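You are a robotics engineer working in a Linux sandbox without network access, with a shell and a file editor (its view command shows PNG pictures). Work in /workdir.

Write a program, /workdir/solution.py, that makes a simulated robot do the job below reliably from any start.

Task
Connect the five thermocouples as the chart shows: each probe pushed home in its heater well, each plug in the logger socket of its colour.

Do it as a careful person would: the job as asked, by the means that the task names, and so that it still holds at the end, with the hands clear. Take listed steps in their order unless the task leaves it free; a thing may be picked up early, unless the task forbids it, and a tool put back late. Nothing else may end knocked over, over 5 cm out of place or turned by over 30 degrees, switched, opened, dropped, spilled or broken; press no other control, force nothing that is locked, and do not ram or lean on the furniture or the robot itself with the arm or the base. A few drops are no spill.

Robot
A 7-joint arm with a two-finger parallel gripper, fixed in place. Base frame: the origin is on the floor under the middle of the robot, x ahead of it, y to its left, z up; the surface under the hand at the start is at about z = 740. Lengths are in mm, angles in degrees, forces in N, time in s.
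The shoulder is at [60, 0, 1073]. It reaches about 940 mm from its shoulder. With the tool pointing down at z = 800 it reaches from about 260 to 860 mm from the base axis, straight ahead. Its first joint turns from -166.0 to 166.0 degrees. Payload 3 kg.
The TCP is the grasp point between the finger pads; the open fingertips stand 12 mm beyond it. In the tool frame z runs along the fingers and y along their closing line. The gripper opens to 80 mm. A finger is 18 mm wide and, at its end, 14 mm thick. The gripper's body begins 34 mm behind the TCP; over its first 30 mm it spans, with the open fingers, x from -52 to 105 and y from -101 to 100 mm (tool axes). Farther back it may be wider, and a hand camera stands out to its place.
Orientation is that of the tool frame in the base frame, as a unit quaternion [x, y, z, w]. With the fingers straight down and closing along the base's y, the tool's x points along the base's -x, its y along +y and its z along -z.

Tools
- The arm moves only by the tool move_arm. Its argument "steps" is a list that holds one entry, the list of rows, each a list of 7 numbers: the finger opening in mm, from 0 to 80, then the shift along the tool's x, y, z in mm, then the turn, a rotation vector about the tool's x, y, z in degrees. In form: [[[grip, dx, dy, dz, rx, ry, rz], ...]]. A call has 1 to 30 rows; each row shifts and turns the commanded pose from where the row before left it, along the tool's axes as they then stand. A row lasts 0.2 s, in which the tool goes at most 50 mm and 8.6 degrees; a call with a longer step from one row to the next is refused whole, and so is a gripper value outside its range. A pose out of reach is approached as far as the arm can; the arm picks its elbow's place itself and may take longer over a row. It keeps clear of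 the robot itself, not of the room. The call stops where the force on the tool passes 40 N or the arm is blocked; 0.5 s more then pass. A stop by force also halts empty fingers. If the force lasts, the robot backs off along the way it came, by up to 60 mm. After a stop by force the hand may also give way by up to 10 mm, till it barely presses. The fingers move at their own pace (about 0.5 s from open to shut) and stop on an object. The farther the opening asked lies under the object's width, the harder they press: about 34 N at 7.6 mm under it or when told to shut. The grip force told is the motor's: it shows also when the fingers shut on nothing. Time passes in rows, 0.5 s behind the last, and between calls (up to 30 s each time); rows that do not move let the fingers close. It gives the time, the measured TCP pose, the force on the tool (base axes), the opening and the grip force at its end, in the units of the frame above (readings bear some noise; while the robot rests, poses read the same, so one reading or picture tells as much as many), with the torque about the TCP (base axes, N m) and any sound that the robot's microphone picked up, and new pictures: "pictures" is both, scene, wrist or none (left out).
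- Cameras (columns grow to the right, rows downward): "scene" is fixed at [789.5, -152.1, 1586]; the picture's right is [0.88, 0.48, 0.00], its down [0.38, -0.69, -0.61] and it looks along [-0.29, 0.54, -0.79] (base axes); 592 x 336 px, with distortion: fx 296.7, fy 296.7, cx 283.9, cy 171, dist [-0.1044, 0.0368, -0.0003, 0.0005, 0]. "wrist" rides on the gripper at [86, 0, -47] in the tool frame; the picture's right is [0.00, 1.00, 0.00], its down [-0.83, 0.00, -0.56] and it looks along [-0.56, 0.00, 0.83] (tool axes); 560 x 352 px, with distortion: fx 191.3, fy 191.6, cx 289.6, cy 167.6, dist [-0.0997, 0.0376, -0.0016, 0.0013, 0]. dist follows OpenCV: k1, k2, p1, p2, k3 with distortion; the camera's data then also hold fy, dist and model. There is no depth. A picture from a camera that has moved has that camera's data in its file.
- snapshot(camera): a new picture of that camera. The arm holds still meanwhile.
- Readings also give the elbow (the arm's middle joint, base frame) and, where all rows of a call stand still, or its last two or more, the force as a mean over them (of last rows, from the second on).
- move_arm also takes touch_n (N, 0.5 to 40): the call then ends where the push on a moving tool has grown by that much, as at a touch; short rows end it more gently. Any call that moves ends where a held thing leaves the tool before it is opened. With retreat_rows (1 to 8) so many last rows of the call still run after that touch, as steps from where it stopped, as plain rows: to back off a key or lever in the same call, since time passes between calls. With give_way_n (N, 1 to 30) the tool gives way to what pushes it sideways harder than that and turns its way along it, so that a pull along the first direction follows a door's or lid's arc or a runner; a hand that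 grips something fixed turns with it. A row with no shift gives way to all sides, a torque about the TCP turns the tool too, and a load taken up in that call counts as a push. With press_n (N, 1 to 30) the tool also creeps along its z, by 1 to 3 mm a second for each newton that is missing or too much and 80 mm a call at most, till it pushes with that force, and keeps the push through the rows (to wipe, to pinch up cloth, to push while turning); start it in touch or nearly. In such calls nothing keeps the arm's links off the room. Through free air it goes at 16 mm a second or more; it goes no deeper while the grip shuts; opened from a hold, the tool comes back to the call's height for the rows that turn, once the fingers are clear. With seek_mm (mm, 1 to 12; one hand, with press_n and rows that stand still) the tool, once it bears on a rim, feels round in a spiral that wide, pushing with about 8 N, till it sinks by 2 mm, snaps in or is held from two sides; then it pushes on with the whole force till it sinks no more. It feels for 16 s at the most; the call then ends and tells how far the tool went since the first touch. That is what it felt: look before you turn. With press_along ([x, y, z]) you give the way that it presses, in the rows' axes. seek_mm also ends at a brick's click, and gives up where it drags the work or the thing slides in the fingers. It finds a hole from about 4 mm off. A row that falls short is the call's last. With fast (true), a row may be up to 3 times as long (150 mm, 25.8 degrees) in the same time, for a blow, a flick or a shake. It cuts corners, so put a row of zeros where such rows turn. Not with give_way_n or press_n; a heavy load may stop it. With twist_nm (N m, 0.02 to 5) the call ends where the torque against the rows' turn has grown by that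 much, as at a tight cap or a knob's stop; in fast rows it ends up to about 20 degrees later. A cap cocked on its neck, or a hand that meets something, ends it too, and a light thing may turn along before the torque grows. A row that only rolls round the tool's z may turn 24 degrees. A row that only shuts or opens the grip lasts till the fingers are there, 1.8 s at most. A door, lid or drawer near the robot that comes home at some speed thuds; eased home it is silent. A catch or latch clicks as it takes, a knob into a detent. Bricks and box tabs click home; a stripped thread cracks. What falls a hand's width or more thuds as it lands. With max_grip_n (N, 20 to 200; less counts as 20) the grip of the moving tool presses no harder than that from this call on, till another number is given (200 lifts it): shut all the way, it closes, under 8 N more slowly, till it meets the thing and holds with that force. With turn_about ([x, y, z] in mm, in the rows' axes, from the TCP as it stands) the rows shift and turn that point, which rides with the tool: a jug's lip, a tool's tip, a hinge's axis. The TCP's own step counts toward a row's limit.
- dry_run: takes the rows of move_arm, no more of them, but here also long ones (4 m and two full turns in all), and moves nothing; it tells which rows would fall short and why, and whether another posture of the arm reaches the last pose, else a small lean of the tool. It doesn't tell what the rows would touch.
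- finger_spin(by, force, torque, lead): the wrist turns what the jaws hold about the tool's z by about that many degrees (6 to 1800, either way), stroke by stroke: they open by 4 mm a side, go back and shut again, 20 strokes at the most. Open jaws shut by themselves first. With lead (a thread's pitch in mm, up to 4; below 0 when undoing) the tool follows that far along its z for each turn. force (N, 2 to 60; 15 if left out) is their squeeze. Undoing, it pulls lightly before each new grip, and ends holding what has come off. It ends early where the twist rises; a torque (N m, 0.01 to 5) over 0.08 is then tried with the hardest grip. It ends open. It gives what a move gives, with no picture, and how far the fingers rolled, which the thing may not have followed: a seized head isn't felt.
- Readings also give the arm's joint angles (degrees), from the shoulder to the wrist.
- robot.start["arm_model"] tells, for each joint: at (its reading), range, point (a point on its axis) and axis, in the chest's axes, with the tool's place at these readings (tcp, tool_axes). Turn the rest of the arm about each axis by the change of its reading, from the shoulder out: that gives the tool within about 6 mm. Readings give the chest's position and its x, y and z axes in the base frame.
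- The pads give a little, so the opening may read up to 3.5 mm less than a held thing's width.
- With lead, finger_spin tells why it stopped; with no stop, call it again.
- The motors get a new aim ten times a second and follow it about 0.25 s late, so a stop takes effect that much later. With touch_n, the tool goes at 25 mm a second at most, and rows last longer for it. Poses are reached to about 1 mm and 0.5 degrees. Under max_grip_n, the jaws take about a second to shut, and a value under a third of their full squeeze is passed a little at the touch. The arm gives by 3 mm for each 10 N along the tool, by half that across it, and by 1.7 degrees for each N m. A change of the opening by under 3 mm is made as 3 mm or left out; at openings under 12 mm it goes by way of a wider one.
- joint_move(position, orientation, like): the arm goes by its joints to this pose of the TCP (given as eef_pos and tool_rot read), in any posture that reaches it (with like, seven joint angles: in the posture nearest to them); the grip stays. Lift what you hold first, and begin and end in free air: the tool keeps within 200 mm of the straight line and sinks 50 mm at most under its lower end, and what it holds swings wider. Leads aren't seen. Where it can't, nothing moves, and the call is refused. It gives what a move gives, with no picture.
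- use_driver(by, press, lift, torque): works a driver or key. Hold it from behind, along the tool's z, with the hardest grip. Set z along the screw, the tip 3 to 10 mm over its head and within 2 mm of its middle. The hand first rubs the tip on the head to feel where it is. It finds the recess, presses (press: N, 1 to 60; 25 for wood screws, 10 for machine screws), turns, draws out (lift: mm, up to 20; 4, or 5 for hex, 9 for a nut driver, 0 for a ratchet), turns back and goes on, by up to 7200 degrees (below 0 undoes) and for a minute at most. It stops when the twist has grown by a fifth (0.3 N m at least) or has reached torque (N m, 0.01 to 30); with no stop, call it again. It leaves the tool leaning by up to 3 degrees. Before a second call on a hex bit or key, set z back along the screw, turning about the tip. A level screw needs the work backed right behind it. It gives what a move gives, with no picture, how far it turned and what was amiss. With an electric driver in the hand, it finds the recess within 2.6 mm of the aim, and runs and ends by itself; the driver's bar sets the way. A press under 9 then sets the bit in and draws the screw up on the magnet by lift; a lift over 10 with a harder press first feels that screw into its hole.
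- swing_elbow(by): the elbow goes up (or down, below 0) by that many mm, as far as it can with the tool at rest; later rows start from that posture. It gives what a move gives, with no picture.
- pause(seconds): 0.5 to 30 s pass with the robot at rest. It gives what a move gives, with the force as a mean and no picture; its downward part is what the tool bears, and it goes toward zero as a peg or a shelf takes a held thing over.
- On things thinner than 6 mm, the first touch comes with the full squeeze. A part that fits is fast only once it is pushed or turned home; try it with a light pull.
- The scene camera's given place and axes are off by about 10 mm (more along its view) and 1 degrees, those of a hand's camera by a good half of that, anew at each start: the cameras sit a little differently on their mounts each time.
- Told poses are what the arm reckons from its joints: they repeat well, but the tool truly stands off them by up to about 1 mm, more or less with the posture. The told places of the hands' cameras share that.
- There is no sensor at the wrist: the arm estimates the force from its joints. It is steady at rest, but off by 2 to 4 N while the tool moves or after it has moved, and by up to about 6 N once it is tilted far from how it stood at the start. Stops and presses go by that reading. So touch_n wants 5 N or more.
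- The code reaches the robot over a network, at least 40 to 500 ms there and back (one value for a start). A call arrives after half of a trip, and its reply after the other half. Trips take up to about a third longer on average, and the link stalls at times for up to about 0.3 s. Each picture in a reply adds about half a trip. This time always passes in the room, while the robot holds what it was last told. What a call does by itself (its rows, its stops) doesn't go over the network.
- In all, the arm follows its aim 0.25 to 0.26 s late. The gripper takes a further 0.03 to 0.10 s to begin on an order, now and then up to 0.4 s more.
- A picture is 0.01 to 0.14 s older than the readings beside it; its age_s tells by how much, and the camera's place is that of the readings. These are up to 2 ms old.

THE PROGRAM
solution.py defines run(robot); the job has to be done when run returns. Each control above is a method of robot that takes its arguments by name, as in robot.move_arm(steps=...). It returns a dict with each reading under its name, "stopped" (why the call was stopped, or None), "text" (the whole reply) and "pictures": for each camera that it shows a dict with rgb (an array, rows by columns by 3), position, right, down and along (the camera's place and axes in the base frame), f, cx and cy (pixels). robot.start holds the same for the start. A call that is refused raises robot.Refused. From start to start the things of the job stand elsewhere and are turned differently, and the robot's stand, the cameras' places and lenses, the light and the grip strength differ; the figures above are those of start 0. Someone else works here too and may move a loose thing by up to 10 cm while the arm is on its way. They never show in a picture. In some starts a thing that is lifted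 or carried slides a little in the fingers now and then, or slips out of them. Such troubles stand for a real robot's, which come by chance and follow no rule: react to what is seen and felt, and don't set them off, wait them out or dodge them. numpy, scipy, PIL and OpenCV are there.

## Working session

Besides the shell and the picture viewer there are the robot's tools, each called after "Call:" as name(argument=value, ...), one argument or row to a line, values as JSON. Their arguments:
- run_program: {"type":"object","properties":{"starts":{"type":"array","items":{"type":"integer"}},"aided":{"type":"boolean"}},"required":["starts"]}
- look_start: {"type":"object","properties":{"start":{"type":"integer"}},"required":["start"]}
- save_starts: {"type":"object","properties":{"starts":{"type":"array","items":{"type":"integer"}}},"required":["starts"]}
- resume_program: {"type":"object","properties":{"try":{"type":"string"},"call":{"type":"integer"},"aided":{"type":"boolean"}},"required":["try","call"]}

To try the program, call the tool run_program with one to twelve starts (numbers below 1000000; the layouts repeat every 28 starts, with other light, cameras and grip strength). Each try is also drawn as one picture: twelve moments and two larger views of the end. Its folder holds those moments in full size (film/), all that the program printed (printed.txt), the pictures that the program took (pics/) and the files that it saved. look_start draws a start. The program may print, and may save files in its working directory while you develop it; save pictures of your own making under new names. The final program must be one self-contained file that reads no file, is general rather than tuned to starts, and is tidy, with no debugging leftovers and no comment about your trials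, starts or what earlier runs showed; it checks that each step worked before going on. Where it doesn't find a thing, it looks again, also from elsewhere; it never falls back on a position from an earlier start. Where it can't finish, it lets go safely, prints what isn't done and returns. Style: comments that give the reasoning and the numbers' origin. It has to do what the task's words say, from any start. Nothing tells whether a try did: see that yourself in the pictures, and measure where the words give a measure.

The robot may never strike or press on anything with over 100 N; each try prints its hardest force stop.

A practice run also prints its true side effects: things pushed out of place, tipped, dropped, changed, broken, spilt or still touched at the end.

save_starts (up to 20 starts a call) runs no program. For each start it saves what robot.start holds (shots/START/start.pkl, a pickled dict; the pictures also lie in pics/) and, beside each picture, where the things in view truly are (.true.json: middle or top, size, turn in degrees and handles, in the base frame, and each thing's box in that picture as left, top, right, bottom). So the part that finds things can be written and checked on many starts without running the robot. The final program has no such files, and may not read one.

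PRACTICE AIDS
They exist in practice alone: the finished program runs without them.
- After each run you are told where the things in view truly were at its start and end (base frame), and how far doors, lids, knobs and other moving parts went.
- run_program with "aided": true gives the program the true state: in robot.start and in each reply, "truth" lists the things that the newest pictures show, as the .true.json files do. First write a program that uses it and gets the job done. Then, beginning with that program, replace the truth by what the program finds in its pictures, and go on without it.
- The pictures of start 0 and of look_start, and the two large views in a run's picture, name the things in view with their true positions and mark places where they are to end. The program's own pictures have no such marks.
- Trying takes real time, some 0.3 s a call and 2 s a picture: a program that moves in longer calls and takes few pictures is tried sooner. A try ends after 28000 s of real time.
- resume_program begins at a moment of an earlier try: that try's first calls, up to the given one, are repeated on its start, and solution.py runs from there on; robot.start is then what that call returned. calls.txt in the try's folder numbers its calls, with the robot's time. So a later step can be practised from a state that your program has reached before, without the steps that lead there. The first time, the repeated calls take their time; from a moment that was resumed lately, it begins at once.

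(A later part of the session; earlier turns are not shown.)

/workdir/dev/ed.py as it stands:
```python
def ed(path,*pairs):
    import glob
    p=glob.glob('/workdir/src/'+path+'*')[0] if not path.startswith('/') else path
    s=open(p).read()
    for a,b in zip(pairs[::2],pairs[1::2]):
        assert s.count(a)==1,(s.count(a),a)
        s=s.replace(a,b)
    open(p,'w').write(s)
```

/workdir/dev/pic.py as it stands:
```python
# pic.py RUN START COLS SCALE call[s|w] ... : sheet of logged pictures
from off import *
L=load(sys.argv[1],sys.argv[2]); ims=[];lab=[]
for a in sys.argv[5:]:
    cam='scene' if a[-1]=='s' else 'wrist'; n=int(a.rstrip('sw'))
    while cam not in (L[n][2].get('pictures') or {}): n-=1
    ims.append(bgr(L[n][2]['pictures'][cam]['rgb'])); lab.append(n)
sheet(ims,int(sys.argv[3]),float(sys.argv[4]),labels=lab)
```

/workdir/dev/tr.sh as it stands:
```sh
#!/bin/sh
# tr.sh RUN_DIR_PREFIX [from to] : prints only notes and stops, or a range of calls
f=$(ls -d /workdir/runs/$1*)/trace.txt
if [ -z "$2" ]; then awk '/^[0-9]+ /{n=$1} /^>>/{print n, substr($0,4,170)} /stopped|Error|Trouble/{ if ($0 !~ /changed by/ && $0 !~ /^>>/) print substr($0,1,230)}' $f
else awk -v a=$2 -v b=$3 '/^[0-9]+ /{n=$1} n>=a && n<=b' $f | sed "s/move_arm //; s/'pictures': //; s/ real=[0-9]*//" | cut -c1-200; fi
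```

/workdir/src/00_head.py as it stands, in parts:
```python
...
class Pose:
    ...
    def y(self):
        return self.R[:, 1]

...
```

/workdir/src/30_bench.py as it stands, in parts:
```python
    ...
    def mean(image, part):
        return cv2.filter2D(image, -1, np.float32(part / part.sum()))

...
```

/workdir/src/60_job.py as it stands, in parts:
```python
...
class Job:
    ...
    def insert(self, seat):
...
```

Call:
run_program(
  starts=[0,1,2,3,4,5,6,7,8,9,10,11],
  aided=true,
)

```text
start 0: the program ran to its end; ended at 696 s after 283 calls; force stops 0; side effects: none; picture: runs/013_start0/film.png
truly, at the start (base frame, mm): yellow thermocouple lead middle [704.0, 56.0, 742.0]; thermocouple plug middle [730.0, 189.0, 746.0], turned -20.0 degrees; thermocouple probe middle [773.0, 179.0, 747.0], turned -20.0 degrees; black thermocouple lead middle [280.0, 407.0, 742.0]; thermocouple plug middle [349.0, 525.0, 746.0], turned -21.0 degrees; thermocouple probe middle [310.0, 546.0, 747.0], turned -21.0 degrees; blue thermocouple lead middle [120.0, 615.0, 742.0]; thermocouple plug middle [231.0, 693.0, 746.0], turned -46.0 degrees; thermocouple probe middle [204.0, 728.0, 747.0], turned -46.0 degrees; purple thermocouple lead middle [586.0, 265.0, 742.0]; thermocouple plug middle [706.0, 335.0, 746.0], turned -83.0 degrees; thermocouple probe middle [716.0, 292.0, 747.0], turned -83.0 degrees; orange thermocouple lead middle [155.0, 481.0, 742.0]; thermocouple plug middle [254.0, 575.0, 746.0], turned -37.0 degrees; thermocouple probe middle [222.0, 605.0, 747.0], turned -37.0 degrees
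truly, at the end (base frame, mm): yellow thermocouple lead middle [496.0, 386.0, 813.0]; thermocouple plug middle [396.0, 430.0, 776.0], turned -45.0 degrees; thermocouple probe middle [597.0, 439.0, 837.0], turned 138.0 degrees; black thermocouple lead middle [470.0, 563.0, 792.0]; thermocouple plug middle [360.0, 435.0, 747.0], turned 154.0 degrees; thermocouple probe middle [508.0, 528.0, 837.0], turned 135.0 degrees; blue thermocouple lead middle [517.0, 405.0, 830.0]; thermocouple plug middle [462.0, 364.0, 776.0], turned -45.0 degrees; thermocouple probe middle [627.0, 410.0, 837.0], turned 136.0 degrees; purple thermocouple lead middle [561.0, 427.0, 807.0]; thermocouple plug middle [704.0, 343.0, 752.0], turned 120.0 degrees; thermocouple probe middle [538.0, 499.0, 837.0], turned 135.0 degrees; orange thermocouple lead middle [497.0, 386.0, 812.0]; thermocouple plug middle [529.0, 298.0, 776.0], turned -46.0 degrees; thermocouple probe middle [568.0, 469.0, 837.0], turned 137.0 degrees
>> seated 8 real 1153

start 1: the program ran to its end; ended at 243 s after 90 calls; force stops 0; side effects: tc black probe is still touched; picture: runs/013_start1/film.png
truly, at the start (base frame, mm): yellow thermocouple lead middle [569.0, 83.0, 742.0]; thermocouple plug middle [610.0, 213.0, 746.0], turned -27.0 degrees; thermocouple probe middle [652.0, 198.0, 747.0], turned -27.0 degrees; black thermocouple lead middle [151.0, 481.0, 741.0]; thermocouple plug middle [271.0, 547.0, 746.0], turned -52.0 degrees; thermocouple probe middle [247.0, 585.0, 747.0], turned -52.0 degrees; blue thermocouple lead middle [99.0, 676.0, 742.0]; thermocouple plug middle [200.0, 766.0, 746.0], turned -39.0 degrees; thermocouple probe middle [169.0, 798.0, 747.0], turned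 -39.0 degrees; purple thermocouple lead middle [533.0, 274.0, 742.0]; thermocouple plug middle [623.0, 376.0, 746.0], turned -50.0 degrees; thermocouple probe middle [655.0, 345.0, 747.0], turned -50.0 degrees; orange thermocouple lead middle [246.0, 667.0, 742.0]; thermocouple plug middle [339.0, 769.0, 746.0], turned -29.0 degrees; thermocouple probe middle [303.0, 795.0, 747.0], turned -29.0 degrees
truly, at the end (base frame, mm): yellow thermocouple lead middle [569.0, 83.0, 742.0]; thermocouple plug middle [610.0, 213.0, 746.0], turned -27.0 degrees; thermocouple probe middle [652.0, 198.0, 747.0], turned -27.0 degrees; black thermocouple lead middle [224.0, 449.0, 764.0]; thermocouple plug middle [359.0, 468.0, 776.0], turned -45.0 degrees; thermocouple probe middle [240.0, 542.0, 801.0], turned -44.0 degrees; blue thermocouple lead middle [99.0, 676.0, 742.0]; thermocouple plug middle [200.0, 766.0, 746.0], turned -39.0 degrees; thermocouple probe middle [169.0, 798.0, 747.0], turned -39.0 degrees; purple thermocouple lead middle [533.0, 274.0, 742.0]; thermocouple plug middle [623.0, 376.0, 746.0], turned -50.0 degrees; thermocouple probe middle [655.0, 345.0, 747.0], turned -50.0 degrees; orange thermocouple lead middle [247.0, 667.0, 742.0]; thermocouple plug middle [339.0, 769.0, 746.0], turned -29.0 degrees; thermocouple probe middle [303.0, 795.0, 747.0], turned -29.0 degrees
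  r = _umath_linalg.det(a, signature=signature)
CRASH ~~^^^^^^^^^^^^^^^^^^^^^^^^
    raise LinAlgError("SVD did not converge")
numpy.linalg.LinAlgError: SVD did not converge

>> hover 0.8 [-0.5  0.  -0. ] -0.0 real 434

start 2: the program ran to its end; ended at 472 s after 166 calls; force stops 0; side effects: tc orange plug is still touched; picture: runs/013_start2/film.png
truly, at the start (base frame, mm): yellow thermocouple lead middle [776.0, 121.0, 742.0]; thermocouple plug middle [821.0, 250.0, 746.0], turned -29.0 degrees; thermocouple probe middle [862.0, 233.0, 747.0], turned -29.0 degrees; black thermocouple lead middle [350.0, 470.0, 742.0]; thermocouple plug middle [462.0, 549.0, 746.0], turned -46.0 degrees; thermocouple probe middle [434.0, 584.0, 747.0], turned -46.0 degrees; blue thermocouple lead middle [139.0, 640.0, 742.0]; thermocouple plug middle [271.0, 675.0, 746.0], turned -66.0 degrees; thermocouple probe middle [258.0, 717.0, 747.0], turned -66.0 degrees; purple thermocouple lead middle [681.0, 254.0, 742.0]; thermocouple plug middle [782.0, 345.0, 746.0], turned -57.0 degrees; thermocouple probe middle [810.0, 311.0, 747.0], turned -57.0 degrees; orange thermocouple lead middle [286.0, 629.0, 742.0]; thermocouple plug middle [420.0, 649.0, 746.0], turned -75.0 degrees; thermocouple probe middle [414.0, 693.0, 747.0], turned -75.0 degrees
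truly, at the end (base frame, mm): yellow thermocouple lead middle [776.0, 121.0, 742.0]; thermocouple plug middle [821.0, 250.0, 746.0], turned -29.0 degrees; thermocouple probe middle [862.0, 233.0, 747.0], turned -29.0 degrees; black thermocouple lead middle [495.0, 495.0, 799.0]; thermocouple plug middle [500.0, 397.0, 776.0], turned -45.0 degrees; blue thermocouple lead middle [139.0, 640.0, 742.0]; thermocouple plug middle [271.0, 675.0, 746.0], turned -66.0 degrees; thermocouple probe middle [258.0, 717.0, 747.0], turned -66.0 degrees; purple thermocouple lead middle [562.0, 396.0, 817.0]; thermocouple plug middle [656.0, 264.0, 746.0], turned -123.0 degrees; orange thermocouple lead middle [441.0, 366.0, 749.0]; thermocouple plug middle [574.0, 273.0, 776.0], turned -45.0 degrees; thermocouple probe middle [412.0, 594.0, 747.0], turned 0.0 degrees
  r = _umath_linalg.det(a, signature=signature)
CRASH ~~^^^^^^^^^^^^^^^^^^^^^^^^
    raise LinAlgError("SVD did not converge")
numpy.linalg.LinAlgError: SVD did not converge

>> held 0.71 [-0.4  0.   0.2] [0.  2.9 0.4] T[0 0 0] y-74.0 t87 real 742

start 3: the program ran to its end; ended at 162 s after 56 calls; force stops 0; side effects: tc black probe is still touched; picture: runs/013_start3/film.png
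truly, at the start (base frame, mm): yellow thermocouple lead middle [821.0, 126.0, 742.0]; thermocouple plug middle [870.0, 254.0, 746.0], turned -30.0 degrees; thermocouple probe middle [910.0, 236.0, 747.0], turned -30.0 degrees; black thermocouple lead middle [352.0, 429.0, 742.0]; thermocouple plug middle [454.0, 520.0, 746.0], turned -39.0 degrees; thermocouple probe middle [423.0, 552.0, 747.0], turned -39.0 degrees; blue thermocouple lead middle [394.0, 699.0, 742.0]; thermocouple plug middle [529.0, 719.0, 746.0], turned -72.0 degrees; thermocouple probe middle [521.0, 762.0, 747.0], turned -72.0 degrees; purple thermocouple lead middle [634.0, 228.0, 742.0]; thermocouple plug middle [745.0, 308.0, 746.0], turned -64.0 degrees; thermocouple probe middle [769.0, 270.0, 747.0], turned -64.0 degrees; orange thermocouple lead middle [204.0, 548.0, 740.0]; thermocouple plug middle [335.0, 587.0, 746.0], turned -64.0 degrees; thermocouple probe middle [320.0, 629.0, 747.0], turned -64.0 degrees
truly, at the end (base frame, mm): yellow thermocouple lead middle [821.0, 126.0, 742.0]; thermocouple plug middle [870.0, 254.0, 746.0], turned -30.0 degrees; thermocouple probe middle [910.0, 236.0, 747.0], turned -30.0 degrees; black thermocouple lead middle [392.0, 400.0, 758.0]; thermocouple plug middle [536.0, 432.0, 776.0], turned -45.0 degrees; thermocouple probe middle [424.0, 551.0, 801.0], turned -39.0 degrees; blue thermocouple lead middle [394.0, 699.0, 742.0]; thermocouple plug middle [529.0, 719.0, 746.0], turned -72.0 degrees; thermocouple probe middle [521.0, 762.0, 747.0], turned -72.0 degrees; purple thermocouple lead middle [634.0, 228.0, 742.0]; thermocouple plug middle [745.0, 308.0, 746.0], turned -64.0 degrees; thermocouple probe middle [769.0, 270.0,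 747.0], turned -64.0 degrees; orange thermocouple lead middle [204.0, 548.0, 740.0]; thermocouple plug middle [335.0, 587.0, 746.0], turned -64.0 degrees; thermocouple probe middle [320.0, 629.0, 747.0], turned -64.0 degrees
  r = _umath_linalg.det(a, signature=signature)
CRASH ~~^^^^^^^^^^^^^^^^^^^^^^^^
    raise LinAlgError("SVD did not converge")
numpy.linalg.LinAlgError: SVD did not converge

>> hover 0.55 [-0.  -0.1  0. ] -0.2 real 272

start 4: the program ran to its end; ended at 121 s after 43 calls; force stops 0; side effects: tc black plug is still touched; picture: runs/013_start4/film.png
truly, at the start (base frame, mm): yellow thermocouple lead middle [834.0, 134.0, 742.0]; thermocouple plug middle [828.0, 270.0, 746.0], turned -7.0 degrees; thermocouple probe middle [872.0, 270.0, 747.0], turned -7.0 degrees; black thermocouple lead middle [364.0, 590.0, 742.0]; thermocouple plug middle [483.0, 656.0, 746.0], turned -52.0 degrees; thermocouple probe middle [460.0, 694.0, 747.0], turned -52.0 degrees; blue thermocouple lead middle [183.0, 630.0, 743.0]; thermocouple plug middle [282.0, 723.0, 746.0], turned -41.0 degrees; thermocouple probe middle [251.0, 755.0, 747.0], turned -37.0 degrees; purple thermocouple lead middle [522.0, 159.0, 740.0]; thermocouple plug middle [624.0, 249.0, 746.0], turned -58.0 degrees; thermocouple probe middle [652.0, 215.0, 747.0], turned -58.0 degrees; orange thermocouple lead middle [211.0, 583.0, 743.0]; thermocouple plug middle [336.0, 644.0, 746.0], turned -57.0 degrees; thermocouple probe middle [311.0, 677.0, 747.0], turned -53.0 degrees
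truly, at the end (base frame, mm): yellow thermocouple lead middle [834.0, 134.0, 742.0]; thermocouple plug middle [828.0, 270.0, 746.0], turned -7.0 degrees; thermocouple probe middle [872.0, 270.0, 747.0], turned -7.0 degrees; black thermocouple lead middle [345.0, 485.0, 749.0]; thermocouple plug middle [450.0, 419.0, 777.0], turned -45.0 degrees; thermocouple probe middle [434.0, 673.0, 747.0], turned -37.0 degrees; blue thermocouple lead middle [167.0, 646.0, 743.0]; thermocouple plug middle [282.0, 723.0, 746.0], turned -42.0 degrees; thermocouple probe middle [251.0, 755.0, 747.0], turned -37.0 degrees; purple thermocouple lead middle [522.0, 159.0, 740.0]; thermocouple plug middle [624.0, 249.0, 746.0], turned -58.0 degrees; thermocouple probe middle [652.0, 215.0, 747.0], turned -58.0 degrees; orange thermocouple lead middle [182.0, 622.0, 743.0]; thermocouple plug middle [311.0, 654.0, 746.0], turned -91.0 degrees; thermocouple probe middle [305.0, 678.0, 747.0], turned -74.0 degrees; wiring chart middle [791.0, 707.0, 873.0], turned -43.0 degrees
  r = _umath_linalg.det(a, signature=signature)
CRASH ~~^^^^^^^^^^^^^^^^^^^^^^^^
    raise LinAlgError("SVD did not converge")
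numpy.linalg.LinAlgError: SVD did not converge

>> held 0.48 [0.9 0.5 0.2] [-0.  -0.  -1.4] T[0 0 1] y-45.0 t90 real 259

start 5: the program ran to its end; ended at 343 s after 107 calls; force stops 0; side effects: tc black probe is still touched; picture: runs/013_start5/film.png
truly, at the start (base frame, mm): yellow thermocouple lead middle [575.0, 83.0, 742.0]; thermocouple plug middle [687.0, 160.0, 746.0], turned -64.0 degrees; thermocouple probe middle [711.0, 123.0, 747.0], turned -64.0 degrees; black thermocouple lead middle [302.0, 444.0, 742.0]; thermocouple plug middle [394.0, 545.0, 746.0], turned -33.0 degrees; thermocouple probe middle [360.0, 573.0, 747.0], turned -33.0 degrees; blue thermocouple lead middle [119.0, 630.0, 742.0]; thermocouple plug middle [237.0, 698.0, 746.0], turned -51.0 degrees; thermocouple probe middle [214.0, 735.0, 747.0], turned -51.0 degrees; purple thermocouple lead middle [451.0, 83.0, 739.0]; thermocouple plug middle [540.0, 186.0, 746.0], turned -50.0 degrees; thermocouple probe middle [573.0, 156.0, 747.0], turned -50.0 degrees; orange thermocouple lead middle [122.0, 468.0, 742.0]; thermocouple plug middle [240.0, 537.0, 746.0], turned -51.0 degrees; thermocouple probe middle [216.0, 574.0, 747.0], turned -51.0 degrees
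truly, at the end (base frame, mm): yellow thermocouple lead middle [575.0, 83.0, 742.0]; thermocouple plug middle [687.0, 160.0, 746.0], turned -64.0 degrees; black thermocouple lead middle [245.0, 387.0, 755.0]; thermocouple plug middle [349.0, 514.0, 746.0], turned -39.0 degrees; thermocouple probe middle [264.0, 473.0, 802.0], turned -57.0 degrees; blue thermocouple lead middle [119.0, 630.0, 742.0]; thermocouple plug middle [237.0, 698.0, 746.0], turned -51.0 degrees; thermocouple probe middle [214.0, 735.0, 747.0], turned -51.0 degrees; purple thermocouple lead middle [451.0, 83.0, 739.0]; orange thermocouple lead middle [122.0, 468.0, 742.0]; thermocouple plug middle [240.0, 537.0, 746.0], turned -51.0 degrees; thermocouple probe middle [216.0, 574.0, 747.0], turned -51.0 degrees
  r = _umath_linalg.det(a, signature=signature)
CRASH ~~^^^^^^^^^^^^^^^^^^^^^^^^
    raise LinAlgError("SVD did not converge")
numpy.linalg.LinAlgError: SVD did not converge

>> hover 0.73 [-0.2 -0.3  0. ] 0.0 real 464

start 6: the program ran to its end; ended at 528 s after 187 calls; force stops 0; side effects: tc orange plug is still touched; picture: runs/013_start6/film.png
truly, at the start (base frame, mm): yellow thermocouple lead middle [710.0, 232.0, 742.0]; thermocouple plug middle [806.0, 332.0, 746.0], turned -58.0 degrees; thermocouple probe middle [833.0, 297.0, 747.0], turned -58.0 degrees; black thermocouple lead middle [256.0, 401.0, 742.0]; thermocouple plug middle [340.0, 510.0, 746.0], turned -29.0 degrees; thermocouple probe middle [304.0, 535.0, 747.0], turned -29.0 degrees; blue thermocouple lead middle [215.0, 701.0, 742.0]; thermocouple plug middle [335.0, 766.0, 746.0], turned -53.0 degrees; thermocouple probe middle [312.0, 804.0, 747.0], turned -53.0 degrees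; purple thermocouple lead middle [581.0, 162.0, 742.0]; thermocouple plug middle [638.0, 286.0, 746.0], turned -34.0 degrees; thermocouple probe middle [677.0, 266.0, 747.0], turned -34.0 degrees; orange thermocouple lead middle [306.0, 594.0, 742.0]; thermocouple plug middle [435.0, 638.0, 746.0], turned -62.0 degrees; thermocouple probe middle [419.0, 679.0, 747.0], turned -62.0 degrees
truly, at the end (base frame, mm): yellow thermocouple lead middle [708.0, 229.0, 742.0]; thermocouple plug middle [797.0, 326.0, 746.0], turned -67.0 degrees; thermocouple probe middle [833.0, 297.0, 747.0], turned -58.0 degrees; black thermocouple lead middle [424.0, 495.0, 799.0]; thermocouple plug middle [430.0, 397.0, 776.0], turned -45.0 degrees; blue thermocouple lead middle [214.0, 701.0, 742.0]; thermocouple plug middle [335.0, 766.0, 746.0], turned -53.0 degrees; thermocouple probe middle [312.0, 804.0, 747.0], turned -53.0 degrees; purple thermocouple lead middle [459.0, 186.0, 747.0]; thermocouple plug middle [496.0, 331.0, 776.0], turned -45.0 degrees; thermocouple probe middle [610.0, 228.0, 747.0], turned -48.0 degrees; orange thermocouple lead middle [389.0, 377.0, 749.0]; thermocouple plug middle [504.0, 272.0, 776.0], turned -45.0 degrees
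  r = _umath_linalg.det(a, signature=signature)
CRASH ~~^^^^^^^^^^^^^^^^^^^^^^^^
    raise LinAlgError("SVD did not converge")
numpy.linalg.LinAlgError: SVD did not converge

>> held 0.7 [-0.8  0.1  0.1] [ 0.   1.1 -0.3] T[ 0  0 -1] y-60.0 t90 real 676

start 7: the program ran to its end; ended at 1170 s after 464 calls; force stops 0; side effects: none; picture: runs/013_start7/film.png
truly, at the start (base frame, mm): yellow thermocouple lead middle [627.0, 31.0, 744.0]; thermocouple plug middle [731.0, 118.0, 746.0], turned -58.0 degrees; thermocouple probe middle [760.0, 84.0, 747.0], turned -60.0 degrees; black thermocouple lead middle [280.0, 425.0, 743.0]; thermocouple plug middle [400.0, 490.0, 746.0], turned -53.0 degrees; thermocouple probe middle [377.0, 528.0, 747.0], turned -50.0 degrees; blue thermocouple lead middle [301.0, 618.0, 742.0]; thermocouple plug middle [428.0, 674.0, 746.0], turned -43.0 degrees; thermocouple probe middle [400.0, 708.0, 747.0], turned -43.0 degrees; purple thermocouple lead middle [594.0, 27.0, 744.0]; thermocouple plug middle [604.0, 161.0, 746.0], turned -17.0 degrees; thermocouple probe middle [649.0, 158.0, 747.0], turned -15.0 degrees; orange thermocouple lead middle [234.0, 447.0, 743.0]; thermocouple plug middle [320.0, 554.0, 746.0], turned -33.0 degrees; thermocouple probe middle [283.0, 578.0, 747.0], turned -26.0 degrees
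truly, at the end (base frame, mm): yellow thermocouple lead middle [677.0, 352.0, 772.0]; thermocouple plug middle [520.0, 439.0, 838.0], turned -87.0 degrees; thermocouple probe middle [761.0, 148.0, 747.0], turned 31.0 degrees; black thermocouple lead middle [463.0, 394.0, 823.0]; thermocouple plug middle [362.0, 414.0, 748.0], turned 24.0 degrees; thermocouple probe middle [508.0, 458.0, 837.0], turned 107.0 degrees; blue thermocouple lead middle [535.0, 335.0, 828.0]; thermocouple plug middle [463.0, 293.0, 776.0], turned -45.0 degrees; thermocouple probe middle [627.0, 339.0, 837.0], turned 136.0 degrees; purple thermocouple lead middle [521.0, 108.0, 749.0]; thermocouple plug middle [496.0, 260.0, 776.0], turned -45.0 degrees; thermocouple probe middle [633.0, 160.0, 747.0], turned 20.0 degrees; orange thermocouple lead middle [529.0, 323.0, 817.0]; thermocouple plug middle [529.0, 226.0, 776.0], turned -45.0 degrees; thermocouple probe middle [568.0, 398.0, 837.0], turned -14.0 degrees
>> seated 6 real 1873

start 8: the program ran to its end; ended at 1350 s after 505 calls; force stops 0; side effects: none; picture: runs/013_start8/film.png
truly, at the start (base frame, mm): yellow thermocouple lead middle [579.0, 107.0, 742.0]; thermocouple plug middle [600.0, 242.0, 746.0], turned -18.0 degrees; thermocouple probe middle [643.0, 233.0, 747.0], turned -18.0 degrees; black thermocouple lead middle [152.0, 487.0, 742.0]; thermocouple plug middle [262.0, 573.0, 746.0], turned -56.0 degrees; thermocouple probe middle [228.0, 599.0, 747.0], turned -44.0 degrees; blue thermocouple lead middle [283.0, 725.0, 747.0]; thermocouple plug middle [391.0, 787.0, 746.0], turned -10.0 degrees; thermocouple probe middle [349.0, 799.0, 747.0], turned -10.0 degrees; purple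 thermocouple lead middle [586.0, 294.0, 742.0]; thermocouple plug middle [662.0, 405.0, 746.0], turned -39.0 degrees; thermocouple probe middle [699.0, 381.0, 747.0], turned -39.0 degrees; orange thermocouple lead middle [149.0, 608.0, 742.0]; thermocouple plug middle [246.0, 703.0, 746.0], turned -38.0 degrees; thermocouple probe middle [214.0, 734.0, 747.0], turned -36.0 degrees
truly, at the end (base frame, mm): yellow thermocouple lead middle [410.0, 373.0, 788.0]; thermocouple plug middle [325.0, 501.0, 776.0], turned -44.0 degrees; thermocouple probe middle [550.0, 217.0, 747.0], turned 37.0 degrees; black thermocouple lead middle [347.0, 557.0, 807.0]; thermocouple plug middle [359.0, 468.0, 776.0], turned -45.0 degrees; thermocouple probe middle [437.0, 599.0, 837.0], turned 137.0 degrees; blue thermocouple lead middle [460.0, 444.0, 835.0]; thermocouple plug middle [304.0, 497.0, 753.0], turned 83.0 degrees; thermocouple probe middle [556.0, 480.0, 837.0], turned 104.0 degrees; purple thermocouple lead middle [392.0, 491.0, 828.0]; thermocouple plug middle [425.0, 401.0, 776.0], turned -45.0 degrees; thermocouple probe middle [467.0, 569.0, 837.0], turned 49.0 degrees; orange thermocouple lead middle [417.0, 449.0, 812.0]; thermocouple plug middle [458.0, 368.0, 776.0], turned -45.0 degrees; thermocouple probe middle [497.0, 540.0, 837.0], turned 75.0 degrees
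>> seated 8 real 2047

start 9: the program ran to its end; ended at 1064 s after 456 calls; force stops 0; side effects: none; picture: runs/013_start9/film.png
truly, at the start (base frame, mm): yellow thermocouple lead middle [746.0, 220.0, 742.0]; thermocouple plug middle [824.0, 332.0, 746.0], turned -69.0 degrees; thermocouple probe middle [845.0, 292.0, 747.0], turned -69.0 degrees; black thermocouple lead middle [355.0, 281.0, 742.0]; thermocouple plug middle [402.0, 409.0, 746.0], turned -11.0 degrees; thermocouple probe middle [360.0, 423.0, 747.0], turned -11.0 degrees; blue thermocouple lead middle [167.0, 551.0, 742.0]; thermocouple plug middle [263.0, 648.0, 746.0], turned -35.0 degrees; thermocouple probe middle [230.0, 678.0, 747.0], turned -35.0 degrees; purple thermocouple lead middle [572.0, 167.0, 742.0]; thermocouple plug middle [688.0, 239.0, 746.0], turned -67.0 degrees; thermocouple probe middle [710.0, 201.0, 747.0], turned -67.0 degrees; orange thermocouple lead middle [376.0, 580.0, 742.0]; thermocouple plug middle [458.0, 689.0, 746.0], turned -28.0 degrees; thermocouple probe middle [422.0, 714.0, 747.0], turned -28.0 degrees
truly, at the end (base frame, mm): yellow thermocouple lead middle [535.0, 352.0, 817.0]; thermocouple plug middle [432.0, 395.0, 776.0], turned -45.0 degrees; thermocouple probe middle [633.0, 404.0, 837.0], turned 138.0 degrees; black thermocouple lead middle [464.0, 460.0, 797.0]; thermocouple plug middle [465.0, 362.0, 776.0], turned -45.0 degrees; thermocouple probe middle [544.0, 493.0, 837.0], turned 141.0 degrees; blue thermocouple lead middle [554.0, 459.0, 851.0]; thermocouple plug middle [422.0, 562.0, 753.0], turned 68.0 degrees; thermocouple probe middle [663.0, 374.0, 837.0], turned 136.0 degrees; purple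 thermocouple lead middle [472.0, 159.0, 746.0]; thermocouple plug middle [531.0, 295.0, 776.0], turned -45.0 degrees; thermocouple probe middle [619.0, 191.0, 747.0], turned -55.0 degrees; orange thermocouple lead middle [532.0, 350.0, 815.0]; thermocouple plug middle [565.0, 262.0, 776.0], turned -45.0 degrees; thermocouple probe middle [603.0, 433.0, 837.0], turned 135.0 degrees
>> seated 8 real 1788

start 10: the program ran to its end; ended at 296 s after 99 calls; force stops 0; side effects: tc black probe is still touched; picture: runs/013_start10/film.png
truly, at the start (base frame, mm): yellow thermocouple lead middle [822.0, 17.0, 742.0]; thermocouple plug middle [833.0, 153.0, 746.0], turned -14.0 degrees; thermocouple probe middle [877.0, 148.0, 747.0], turned -14.0 degrees; black thermocouple lead middle [413.0, 431.0, 742.0]; thermocouple plug middle [507.0, 531.0, 746.0], turned -34.0 degrees; thermocouple probe middle [473.0, 559.0, 747.0], turned -34.0 degrees; blue thermocouple lead middle [256.0, 581.0, 742.0]; thermocouple plug middle [343.0, 686.0, 746.0], turned -31.0 degrees; thermocouple probe middle [308.0, 712.0, 747.0], turned -31.0 degrees; purple thermocouple lead middle [667.0, 172.0, 742.0]; thermocouple plug middle [777.0, 253.0, 746.0], turned -63.0 degrees; thermocouple probe middle [801.0, 216.0, 747.0], turned -63.0 degrees; orange thermocouple lead middle [301.0, 518.0, 742.0]; thermocouple plug middle [421.0, 583.0, 746.0], turned -53.0 degrees; thermocouple probe middle [398.0, 621.0, 747.0], turned -53.0 degrees
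truly, at the end (base frame, mm): yellow thermocouple lead middle [822.0, 17.0, 742.0]; thermocouple plug middle [833.0, 153.0, 746.0], turned -14.0 degrees; thermocouple probe middle [877.0, 148.0, 747.0], turned -14.0 degrees; black thermocouple lead middle [420.0, 390.0, 764.0]; thermocouple plug middle [571.0, 397.0, 776.0], turned -45.0 degrees; thermocouple probe middle [456.0, 482.0, 801.0], turned -99.0 degrees; blue thermocouple lead middle [256.0, 581.0, 742.0]; thermocouple plug middle [343.0, 686.0, 746.0], turned -31.0 degrees; purple thermocouple lead middle [667.0, 172.0, 742.0]; thermocouple plug middle [777.0, 253.0, 746.0], turned -63.0 degrees; thermocouple probe middle [801.0, 216.0, 747.0], turned -63.0 degrees; orange thermocouple lead middle [301.0, 518.0, 742.0]; thermocouple plug middle [421.0, 583.0, 746.0], turned -53.0 degrees; thermocouple probe middle [398.0, 621.0, 747.0], turned -53.0 degrees
  r = _umath_linalg.det(a, signature=signature)
CRASH ~~^^^^^^^^^^^^^^^^^^^^^^^^
    raise LinAlgError("SVD did not converge")
numpy.linalg.LinAlgError: SVD did not converge

>> hover 0.8 [-0.8  1.   0.1] 0.2 real 494

start 11: the program ran to its end; ended at 1241 s after 454 calls; force stops 0; side effects: none; picture: runs/013_start11/film.png
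truly, at the start (base frame, mm): yellow thermocouple lead middle [565.0, 130.0, 742.0]; thermocouple plug middle [659.0, 229.0, 746.0], turned -53.0 degrees; thermocouple probe middle [690.0, 198.0, 747.0], turned -53.0 degrees; black thermocouple lead middle [256.0, 416.0, 742.0]; thermocouple plug middle [304.0, 544.0, 746.0], turned -12.0 degrees; thermocouple probe middle [262.0, 557.0, 747.0], turned -12.0 degrees; blue thermocouple lead middle [47.0, 613.0, 742.0]; thermocouple plug middle [159.0, 692.0, 746.0], turned -46.0 degrees; thermocouple probe middle [132.0, 727.0, 747.0], turned -46.0 degrees; purple thermocouple lead middle [517.0, 262.0, 742.0]; thermocouple plug middle [628.0, 342.0, 746.0], turned -64.0 degrees; thermocouple probe middle [652.0, 304.0, 747.0], turned -64.0 degrees; orange thermocouple lead middle [274.0, 621.0, 742.0]; thermocouple plug middle [402.0, 671.0, 746.0], turned -55.0 degrees; thermocouple probe middle [381.0, 710.0, 747.0], turned -55.0 degrees
truly, at the end (base frame, mm): yellow thermocouple lead middle [390.0, 287.0, 749.0]; thermocouple plug middle [361.0, 465.0, 776.0], turned -45.0 degrees; thermocouple probe middle [576.0, 160.0, 747.0], turned -125.0 degrees; black thermocouple lead middle [390.0, 530.0, 798.0]; thermocouple plug middle [394.0, 433.0, 776.0], turned -45.0 degrees; thermocouple probe middle [473.0, 564.0, 837.0], turned 137.0 degrees; blue thermocouple lead middle [493.0, 443.0, 825.0]; thermocouple plug middle [427.0, 399.0, 776.0], turned -45.0 degrees; thermocouple probe middle [592.0, 445.0, 837.0], turned 84.0 degrees; purple thermocouple lead middle [563.0, 420.0, 837.0]; thermocouple plug middle [628.0, 331.0, 746.0], turned -75.0 degrees; thermocouple probe middle [503.0, 534.0, 837.0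], turned 134.0 degrees; orange thermocouple lead middle [355.0, 399.0, 753.0]; thermocouple plug middle [494.0, 333.0, 776.0], turned -45.0 degrees; thermocouple probe middle [304.0, 472.0, 747.0], turned 162.0 degrees
>> seated 7 real 1880
```

```bash
cd /workdir && python3 - <<'E'
import sys; sys.path.insert(0,'/workdir/dev')
from ed import ed
ed('40','''        steps = windows[..., :4].mean(-1) - windows[..., -4:].mean(-1)
''','''        steps = (windows * np.repeat([0.25, 0, -0.25], [4, 3, 4])).sum(-1)
''')
E
cat > dev/sm.sh <<'E'
#!/bin/sh
# short summary of a run: only steps and troubles
for d in /workdir/runs/$1*; do [ -n "$2" ] && [ "${d##*_start}" != "$2" ] && continue; echo "--- ${d##*/}"; awk '/^[0-9]+ /{n=$1} /^>>/{ if ($2!="held" && $2!="hover" && $2!="entered") print n, substr($0,4,110)}' $d/trace.txt | sed 's/  */ /g; s/\. / /g; s/\.\]/]/g; s/\[ /[/g; s/ y[-0-9.]* t/ t/'; done
E
chmod +x dev/sm.sh; dev/sm.sh 013 0; dev/sm.sh 013 9
```

```text
--- 013_start0
21 == black plug [18 193 5] 23 0.86 T[-2 -1 1] t90
22 tow [-27 173 12] [-87 50 0]
33 == black plug [103 144 8] -159 0.62 T[122 -123 -2] t90
33 black plug: there is no way to take it
38 == black plug [104 144 7] -161 0.65 T[125 -121 -2] t90
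38 black plug: there is no way to take it
43 == black plug [105 144 5] -161 0.63 T[126 -120 0] t90
43 black plug: there is no way to take it
48 == black plug [104 144 6] -161 0.64 T[127 -119 -1] t90
48 black plug: there is no way to take it
53 == black probe [-19 236 6] -4 0.82 T[0 -2 1] t90
57 shift [-80 160 7] 0.0
66 black probe: the fingers came down on something
74 == black probe [-19 237 6] 9 0.92 T[0 -2 1] t90
88 pushed 0.5 [-19 -3 0.3] snap
93 == purple plug [136 -191 7] -38 0.89 T[0 -1 -1] t90
93 purple plug: there is no way to take it
98 == purple plug [136 -191 7] -38 0.89 T[0 -1 -1] t90
98 purple plug: there is no way to take it
103 == purple plug [136 -191 7] -38 0.89 T[0 -2 0] t90
103 purple plug: there is no way to take it
108 == purple plug [136 -191 8] -38 0.89 T[0 -1 -1] t90
108 purple plug: there is no way to take it
113 == purple plug [136 -191 6] -38 0.89 T[0 -1 0] t90
113 purple plug: there is no way to take it
118 == purple probe [104 -222 6] -38 0.93 T[0 -1 1] t90
122 shift [120 -280 7] 0.0
135 == purple probe [120 -279 7] -37 0.93 T[0 -2 1] t90
148 pushed 0.5 [-17.3 -3.4 1.8] snap
153 == orange plug [-15 297 8] 7 0.91 T[0 -2 -1] t90
164 pushed -0.0 [-22 -1.3 6.5] snap
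169 == orange probe [-45 268 8] 71 0.92 T[-2 0 -1] t90
182 pushed -0.5 [-18.1 -3.3 -1.9] snap
189 == yellow plug [50 -315 8] 25 0.9 T[-2 0 -2] t90
200 sought 10.0 clock: 499.7
201 pushed -0.4 [0.5 0.1 0 ] snap
206 == yellow probe [6 -254 9] -62 0.92 T[1 0 -2] t90
210 shift [-100 -240 7] 0.0
225 == yellow probe [-98 -241 7] -65 0.92 T[1 0 0] t90
238 pushed 1.1 [-20 -3.1 -1.8] snap
243 == blue plug [53 396 6] -1 0.89 T[-1 -2 0] t90
254 pushed -0.7 [-0.6 -1.3 0.8] snap
259 == blue probe [3 350 7] 63 0.91 T[-1 0 0] t90
272 pushed -0.1 [-17.1 -2.5 -0.3] snap
283 seated 8
--- 013_start9
21 == black plug [-25 123 6] 34 0.75 T[0 0 0] t90
22 tow [-67 95 12] [-80 0 0]
33 == black plug [-98 107 5] 20 0.76 T[-1 1 1] t90
44 pushed -1.5 [-24.2 -0.6 5.4] snap
49 == black probe [-58 160 5] 19 0.84 T[-1 0 2] t90
63 pushed 0.8 [-18.4 -1.3 -2.8] snap
70 == purple plug [55 -196 6] -21 0.83 T[0 -1 0] t90
71 tow [-28 -163 12] [-116 -31 0]
82 == purple plug [-52 -183 8] -2 0.82 T[0 1 -2] t90
93 pushed -0.1 [-24.9 2.3 9.3] snap
98 == purple probe [31 -237 6] -8 0.89 T[0 1 2] t90
102 shift [-40 -200 7] 0.0
115 == purple probe [-41 -199 6] -9 0.89 T[0 0 2] t90
121 purple probe: the fingers are 0.0 mm apart
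127 == purple probe [-41 -199 6] -9 0.89 T[0 0 2] t90
133 purple probe: the fingers are 0.0 mm apart
139 == purple probe [-41 -199 6] -9 0.89 T[0 0 2] t90
145 purple probe: the fingers are 0.0 mm apart
151 == purple probe [-41 -199 6] -9 0.89 T[0 0 2] t90
157 purple probe: the fingers are 0.0 mm apart
165 == orange plug [212 281 8] 17 0.86 T[0 1 -2] t90
177 sought 8.8 clock: 429.9
178 pushed 1.6 [-0.9 0.2 -1.8] snap
188 == orange probe [94 235 9] 51 0.88 T[1 -1 -1] t90
192 shift [-60 240 7] -15.0
205 == orange probe [-59 238 9] 51 0.88 T[1 -1 -1] t90
209 shift [-120 220 7] 0.0
222 == orange probe [-120 220 9] 57 0.88 T[1 -1 -2] t90
226 shift [-80 220 7] -15.0
239 == orange probe [-79 218 8] 53 0.88 T[1 -1 -1] t90
252 pushed -0.7 [-12.1 -1 -13.5] snap
257 == yellow plug [216 -228 9] -25 0.85 T[0 1 -3] t90
269 sought 10.3 clock: 624.0
270 pushed 0.7 [-1.4 -1 -1.7] snap
275 == yellow probe [109 -217 7] -49 0.88 T[0 1 0] t90
279 shift [-100 -240 7] 0.0
292 == yellow probe [-101 -237 8] -75 0.88 T[0 1 -1] t90
296 shift [-100 -120 7] 60.0
309 == yellow probe [-99 -118 8] -32 0.88 T[1 1 -1] t90
322 pushed -0.7 [-12.9 -1.2 -8 ] snap
329 == blue plug [46 391 7] 9 0.83 T[-1 0 -1] t90
340 pushed 4.1 [-8.6 -0.5 2.2] 
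341 blue plug: it did not snap home
345 while laying it back: the fingers came down on something
350 == blue plug [45 391 10] 14 0.75 T[0 0 0] t81
361 sought 3.1 clock: 836.7
362 pushed 11.1 [-1.8 1.3 -1.2] 
363 blue plug: it did not snap home
371 == blue plug [48 391 8] 15 0.81 T[0 0 -1] t87
382 sought 9.5 clock: 884.9
383 pushed 2.5 [-3.6 0.4 0.2] 
384 blue plug: it did not snap home
392 == blue plug [47 392 8] 16 0.82 T[-1 0 -1] t88
403 pushed 2.5 [-3.5 0.7 -0.4] 
404 blue plug: it did not snap home
412 == blue plug [47 392 7] 17 0.82 T[0 1 0] t89
423 pushed 2.4 [-7.4 -0.6 1.1] 
424 blue plug: it did not snap home
432 == blue probe [36 344 6] -27 0.88 T[-1 0 1] t90
445 pushed 0.2 [-15.2 1.9 -7.6] snap
456 seated 8
```

View /workdir/runs/013_start0/film.png

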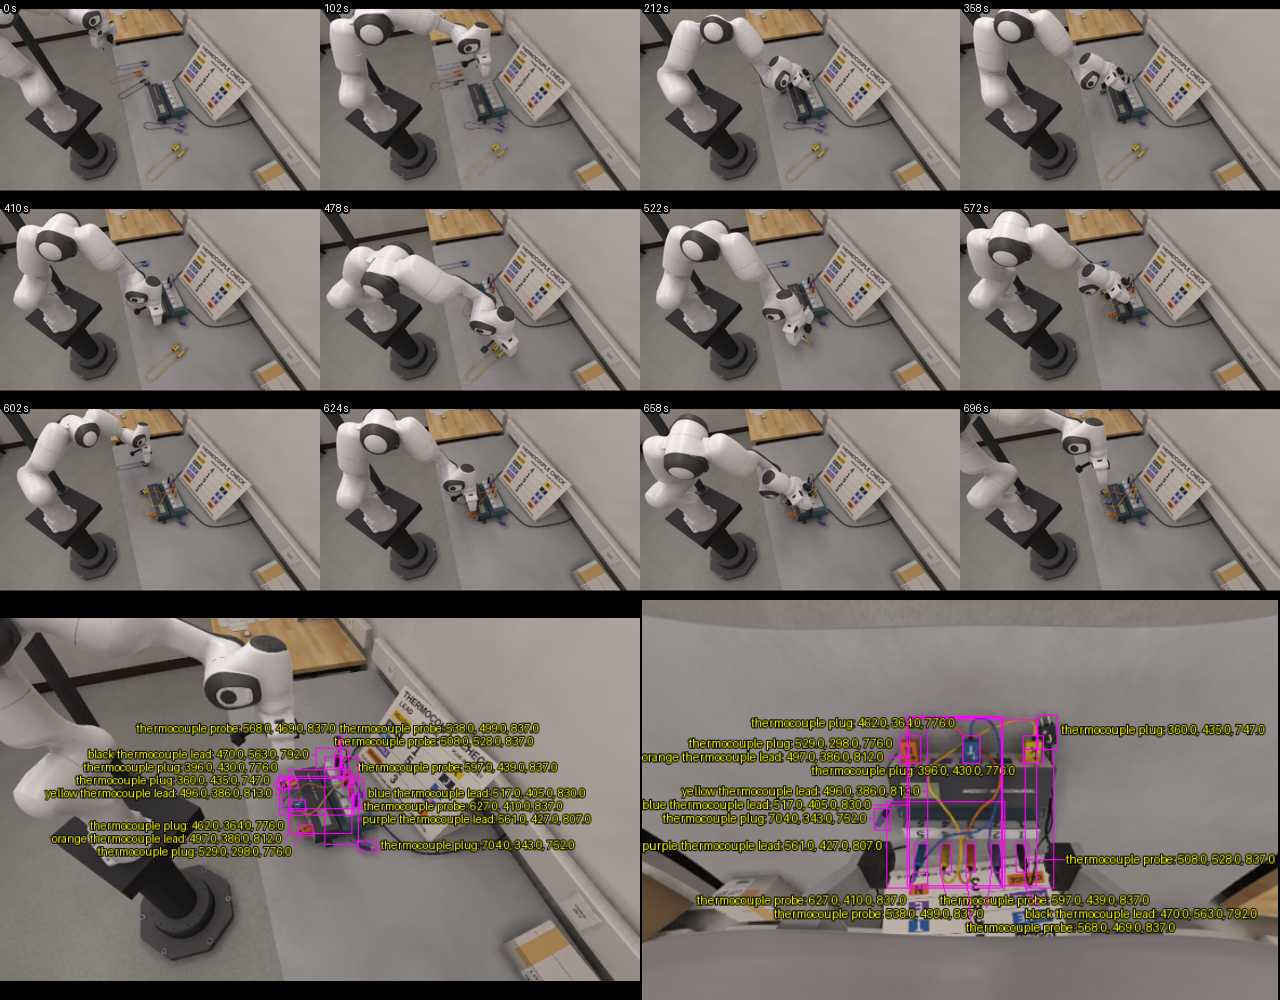

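```bash
cd /workdir && dev/tr.sh 013_start9 116 122; dev/tr.sh 013_start9 336 341; cd dev; python3 pic.py 13 9 3 0.85 118 118s 123 338 340 340s 360 362 383
```

```text
116 dry every row is in reach
117 n=20 {} t=283.8 p=[615.8, 165.6, 943.9] F=[-1.2, -0.6, -0.5] w=28.0 q=[18, 14, -2, 119, 0, 46, 108]  
118 n=12 {'both'} t=287.0 p=[616.8, 164.9, 811.2] F=[-2.4, -2.1, -1.2] w=28.0 q=[-36, 52, 51, 136, 14, -32, 117]  
>> hover 0.86 [-0.4 -1.8  0. ] -0.1
119 n=3 {} t=288.2 p=[617.0, 163.6, 792.1] F=[-2.2, -1.3, -0.6] w=28.0 q=[-35, 56, 50, 135, 12, -33, 117]  
120 n=15 {'touch_n': 9} t=289.8 p=[617.3, 163.7, 782.7] F=[-2.1, -2.0, -0.9] w=28.0 q=[-34, 56, 48, 134, 10, -32, 118]  
121 n=1 {} t=290.8 p=[617.3, 163.7, 782.7] F=[-2.1, -1.9, -0.9] w=0.0 q=[-34, 56, 48, 134, 10, -32, 118]  
>> purple probe: the fingers are 0.0 mm apart
122 n=1 {} t=291.7 p=[617.3, 163.7, 782.7] F=[-2.1, -1.9, -0.9] w=11.9 q=[-34, 56, 48, 134, 10, -32, 118]  
336 n=28 {'both'} t=772.0 p=[470.3, 299.9, 782.7] F=[0.1, 0.0, -0.2] w=24.1 q=[43, 25, -5, 134, 7, 18, -14]  
>> held 0.71 [-1.   0.5 -0.2] [-0.  -0.7 -0.1] T[0 0 0] y-44.0 t91
337 n=1 {} t=773.1 p=[473.2, 302.5, 782.9] F=[0.2, 0.3, -0.3] w=24.1 q=[42, 26, -5, 134, 8, 18, -14]  
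338 n=5 {'both'} t=774.7 p=[479.5, 310.5, 781.8] F=[-1.6, 0.2, -1.0] w=24.1 q=[42, 27, -5, 132, 8, 19, -14]  
>> held 0.72 [-0.8  0.5 -0.3] [-0.  -0.6 -0.6] T[0 1 0] y-45.0 t91
339 n=12 {'touch_n': 9} t=778.1 p=[489.1, 318.7, 782.6] F=[-4.5, -3.4, 1.4] w=24.1 q=[43, 28, -5, 129, 7, 22, -14]  
>> entered 8.2 [-5.6  0.8  1.4]
340 n=12 {'both', 'touch_n': 26} t=781.2 p=[491.0, 320.7, 782.9] F=[-5.7, -6.5, 2.2] w=24.1 q=[42, 28, -5, 128, 7, 23, -14]  stopped in row 12: the force on the tool changed by as much as was ask
>> pushed 4.1 [-8.6 -0.5  2.2] 
341 n=8 {} t=783.5 p=[467.2, 297.5, 782.8] F=[-0.3, 0.3, -0.3] w=24.1 q=[42, 25, -5, 135, 7, 18, -14]  
>> blue plug: it did not snap home
```

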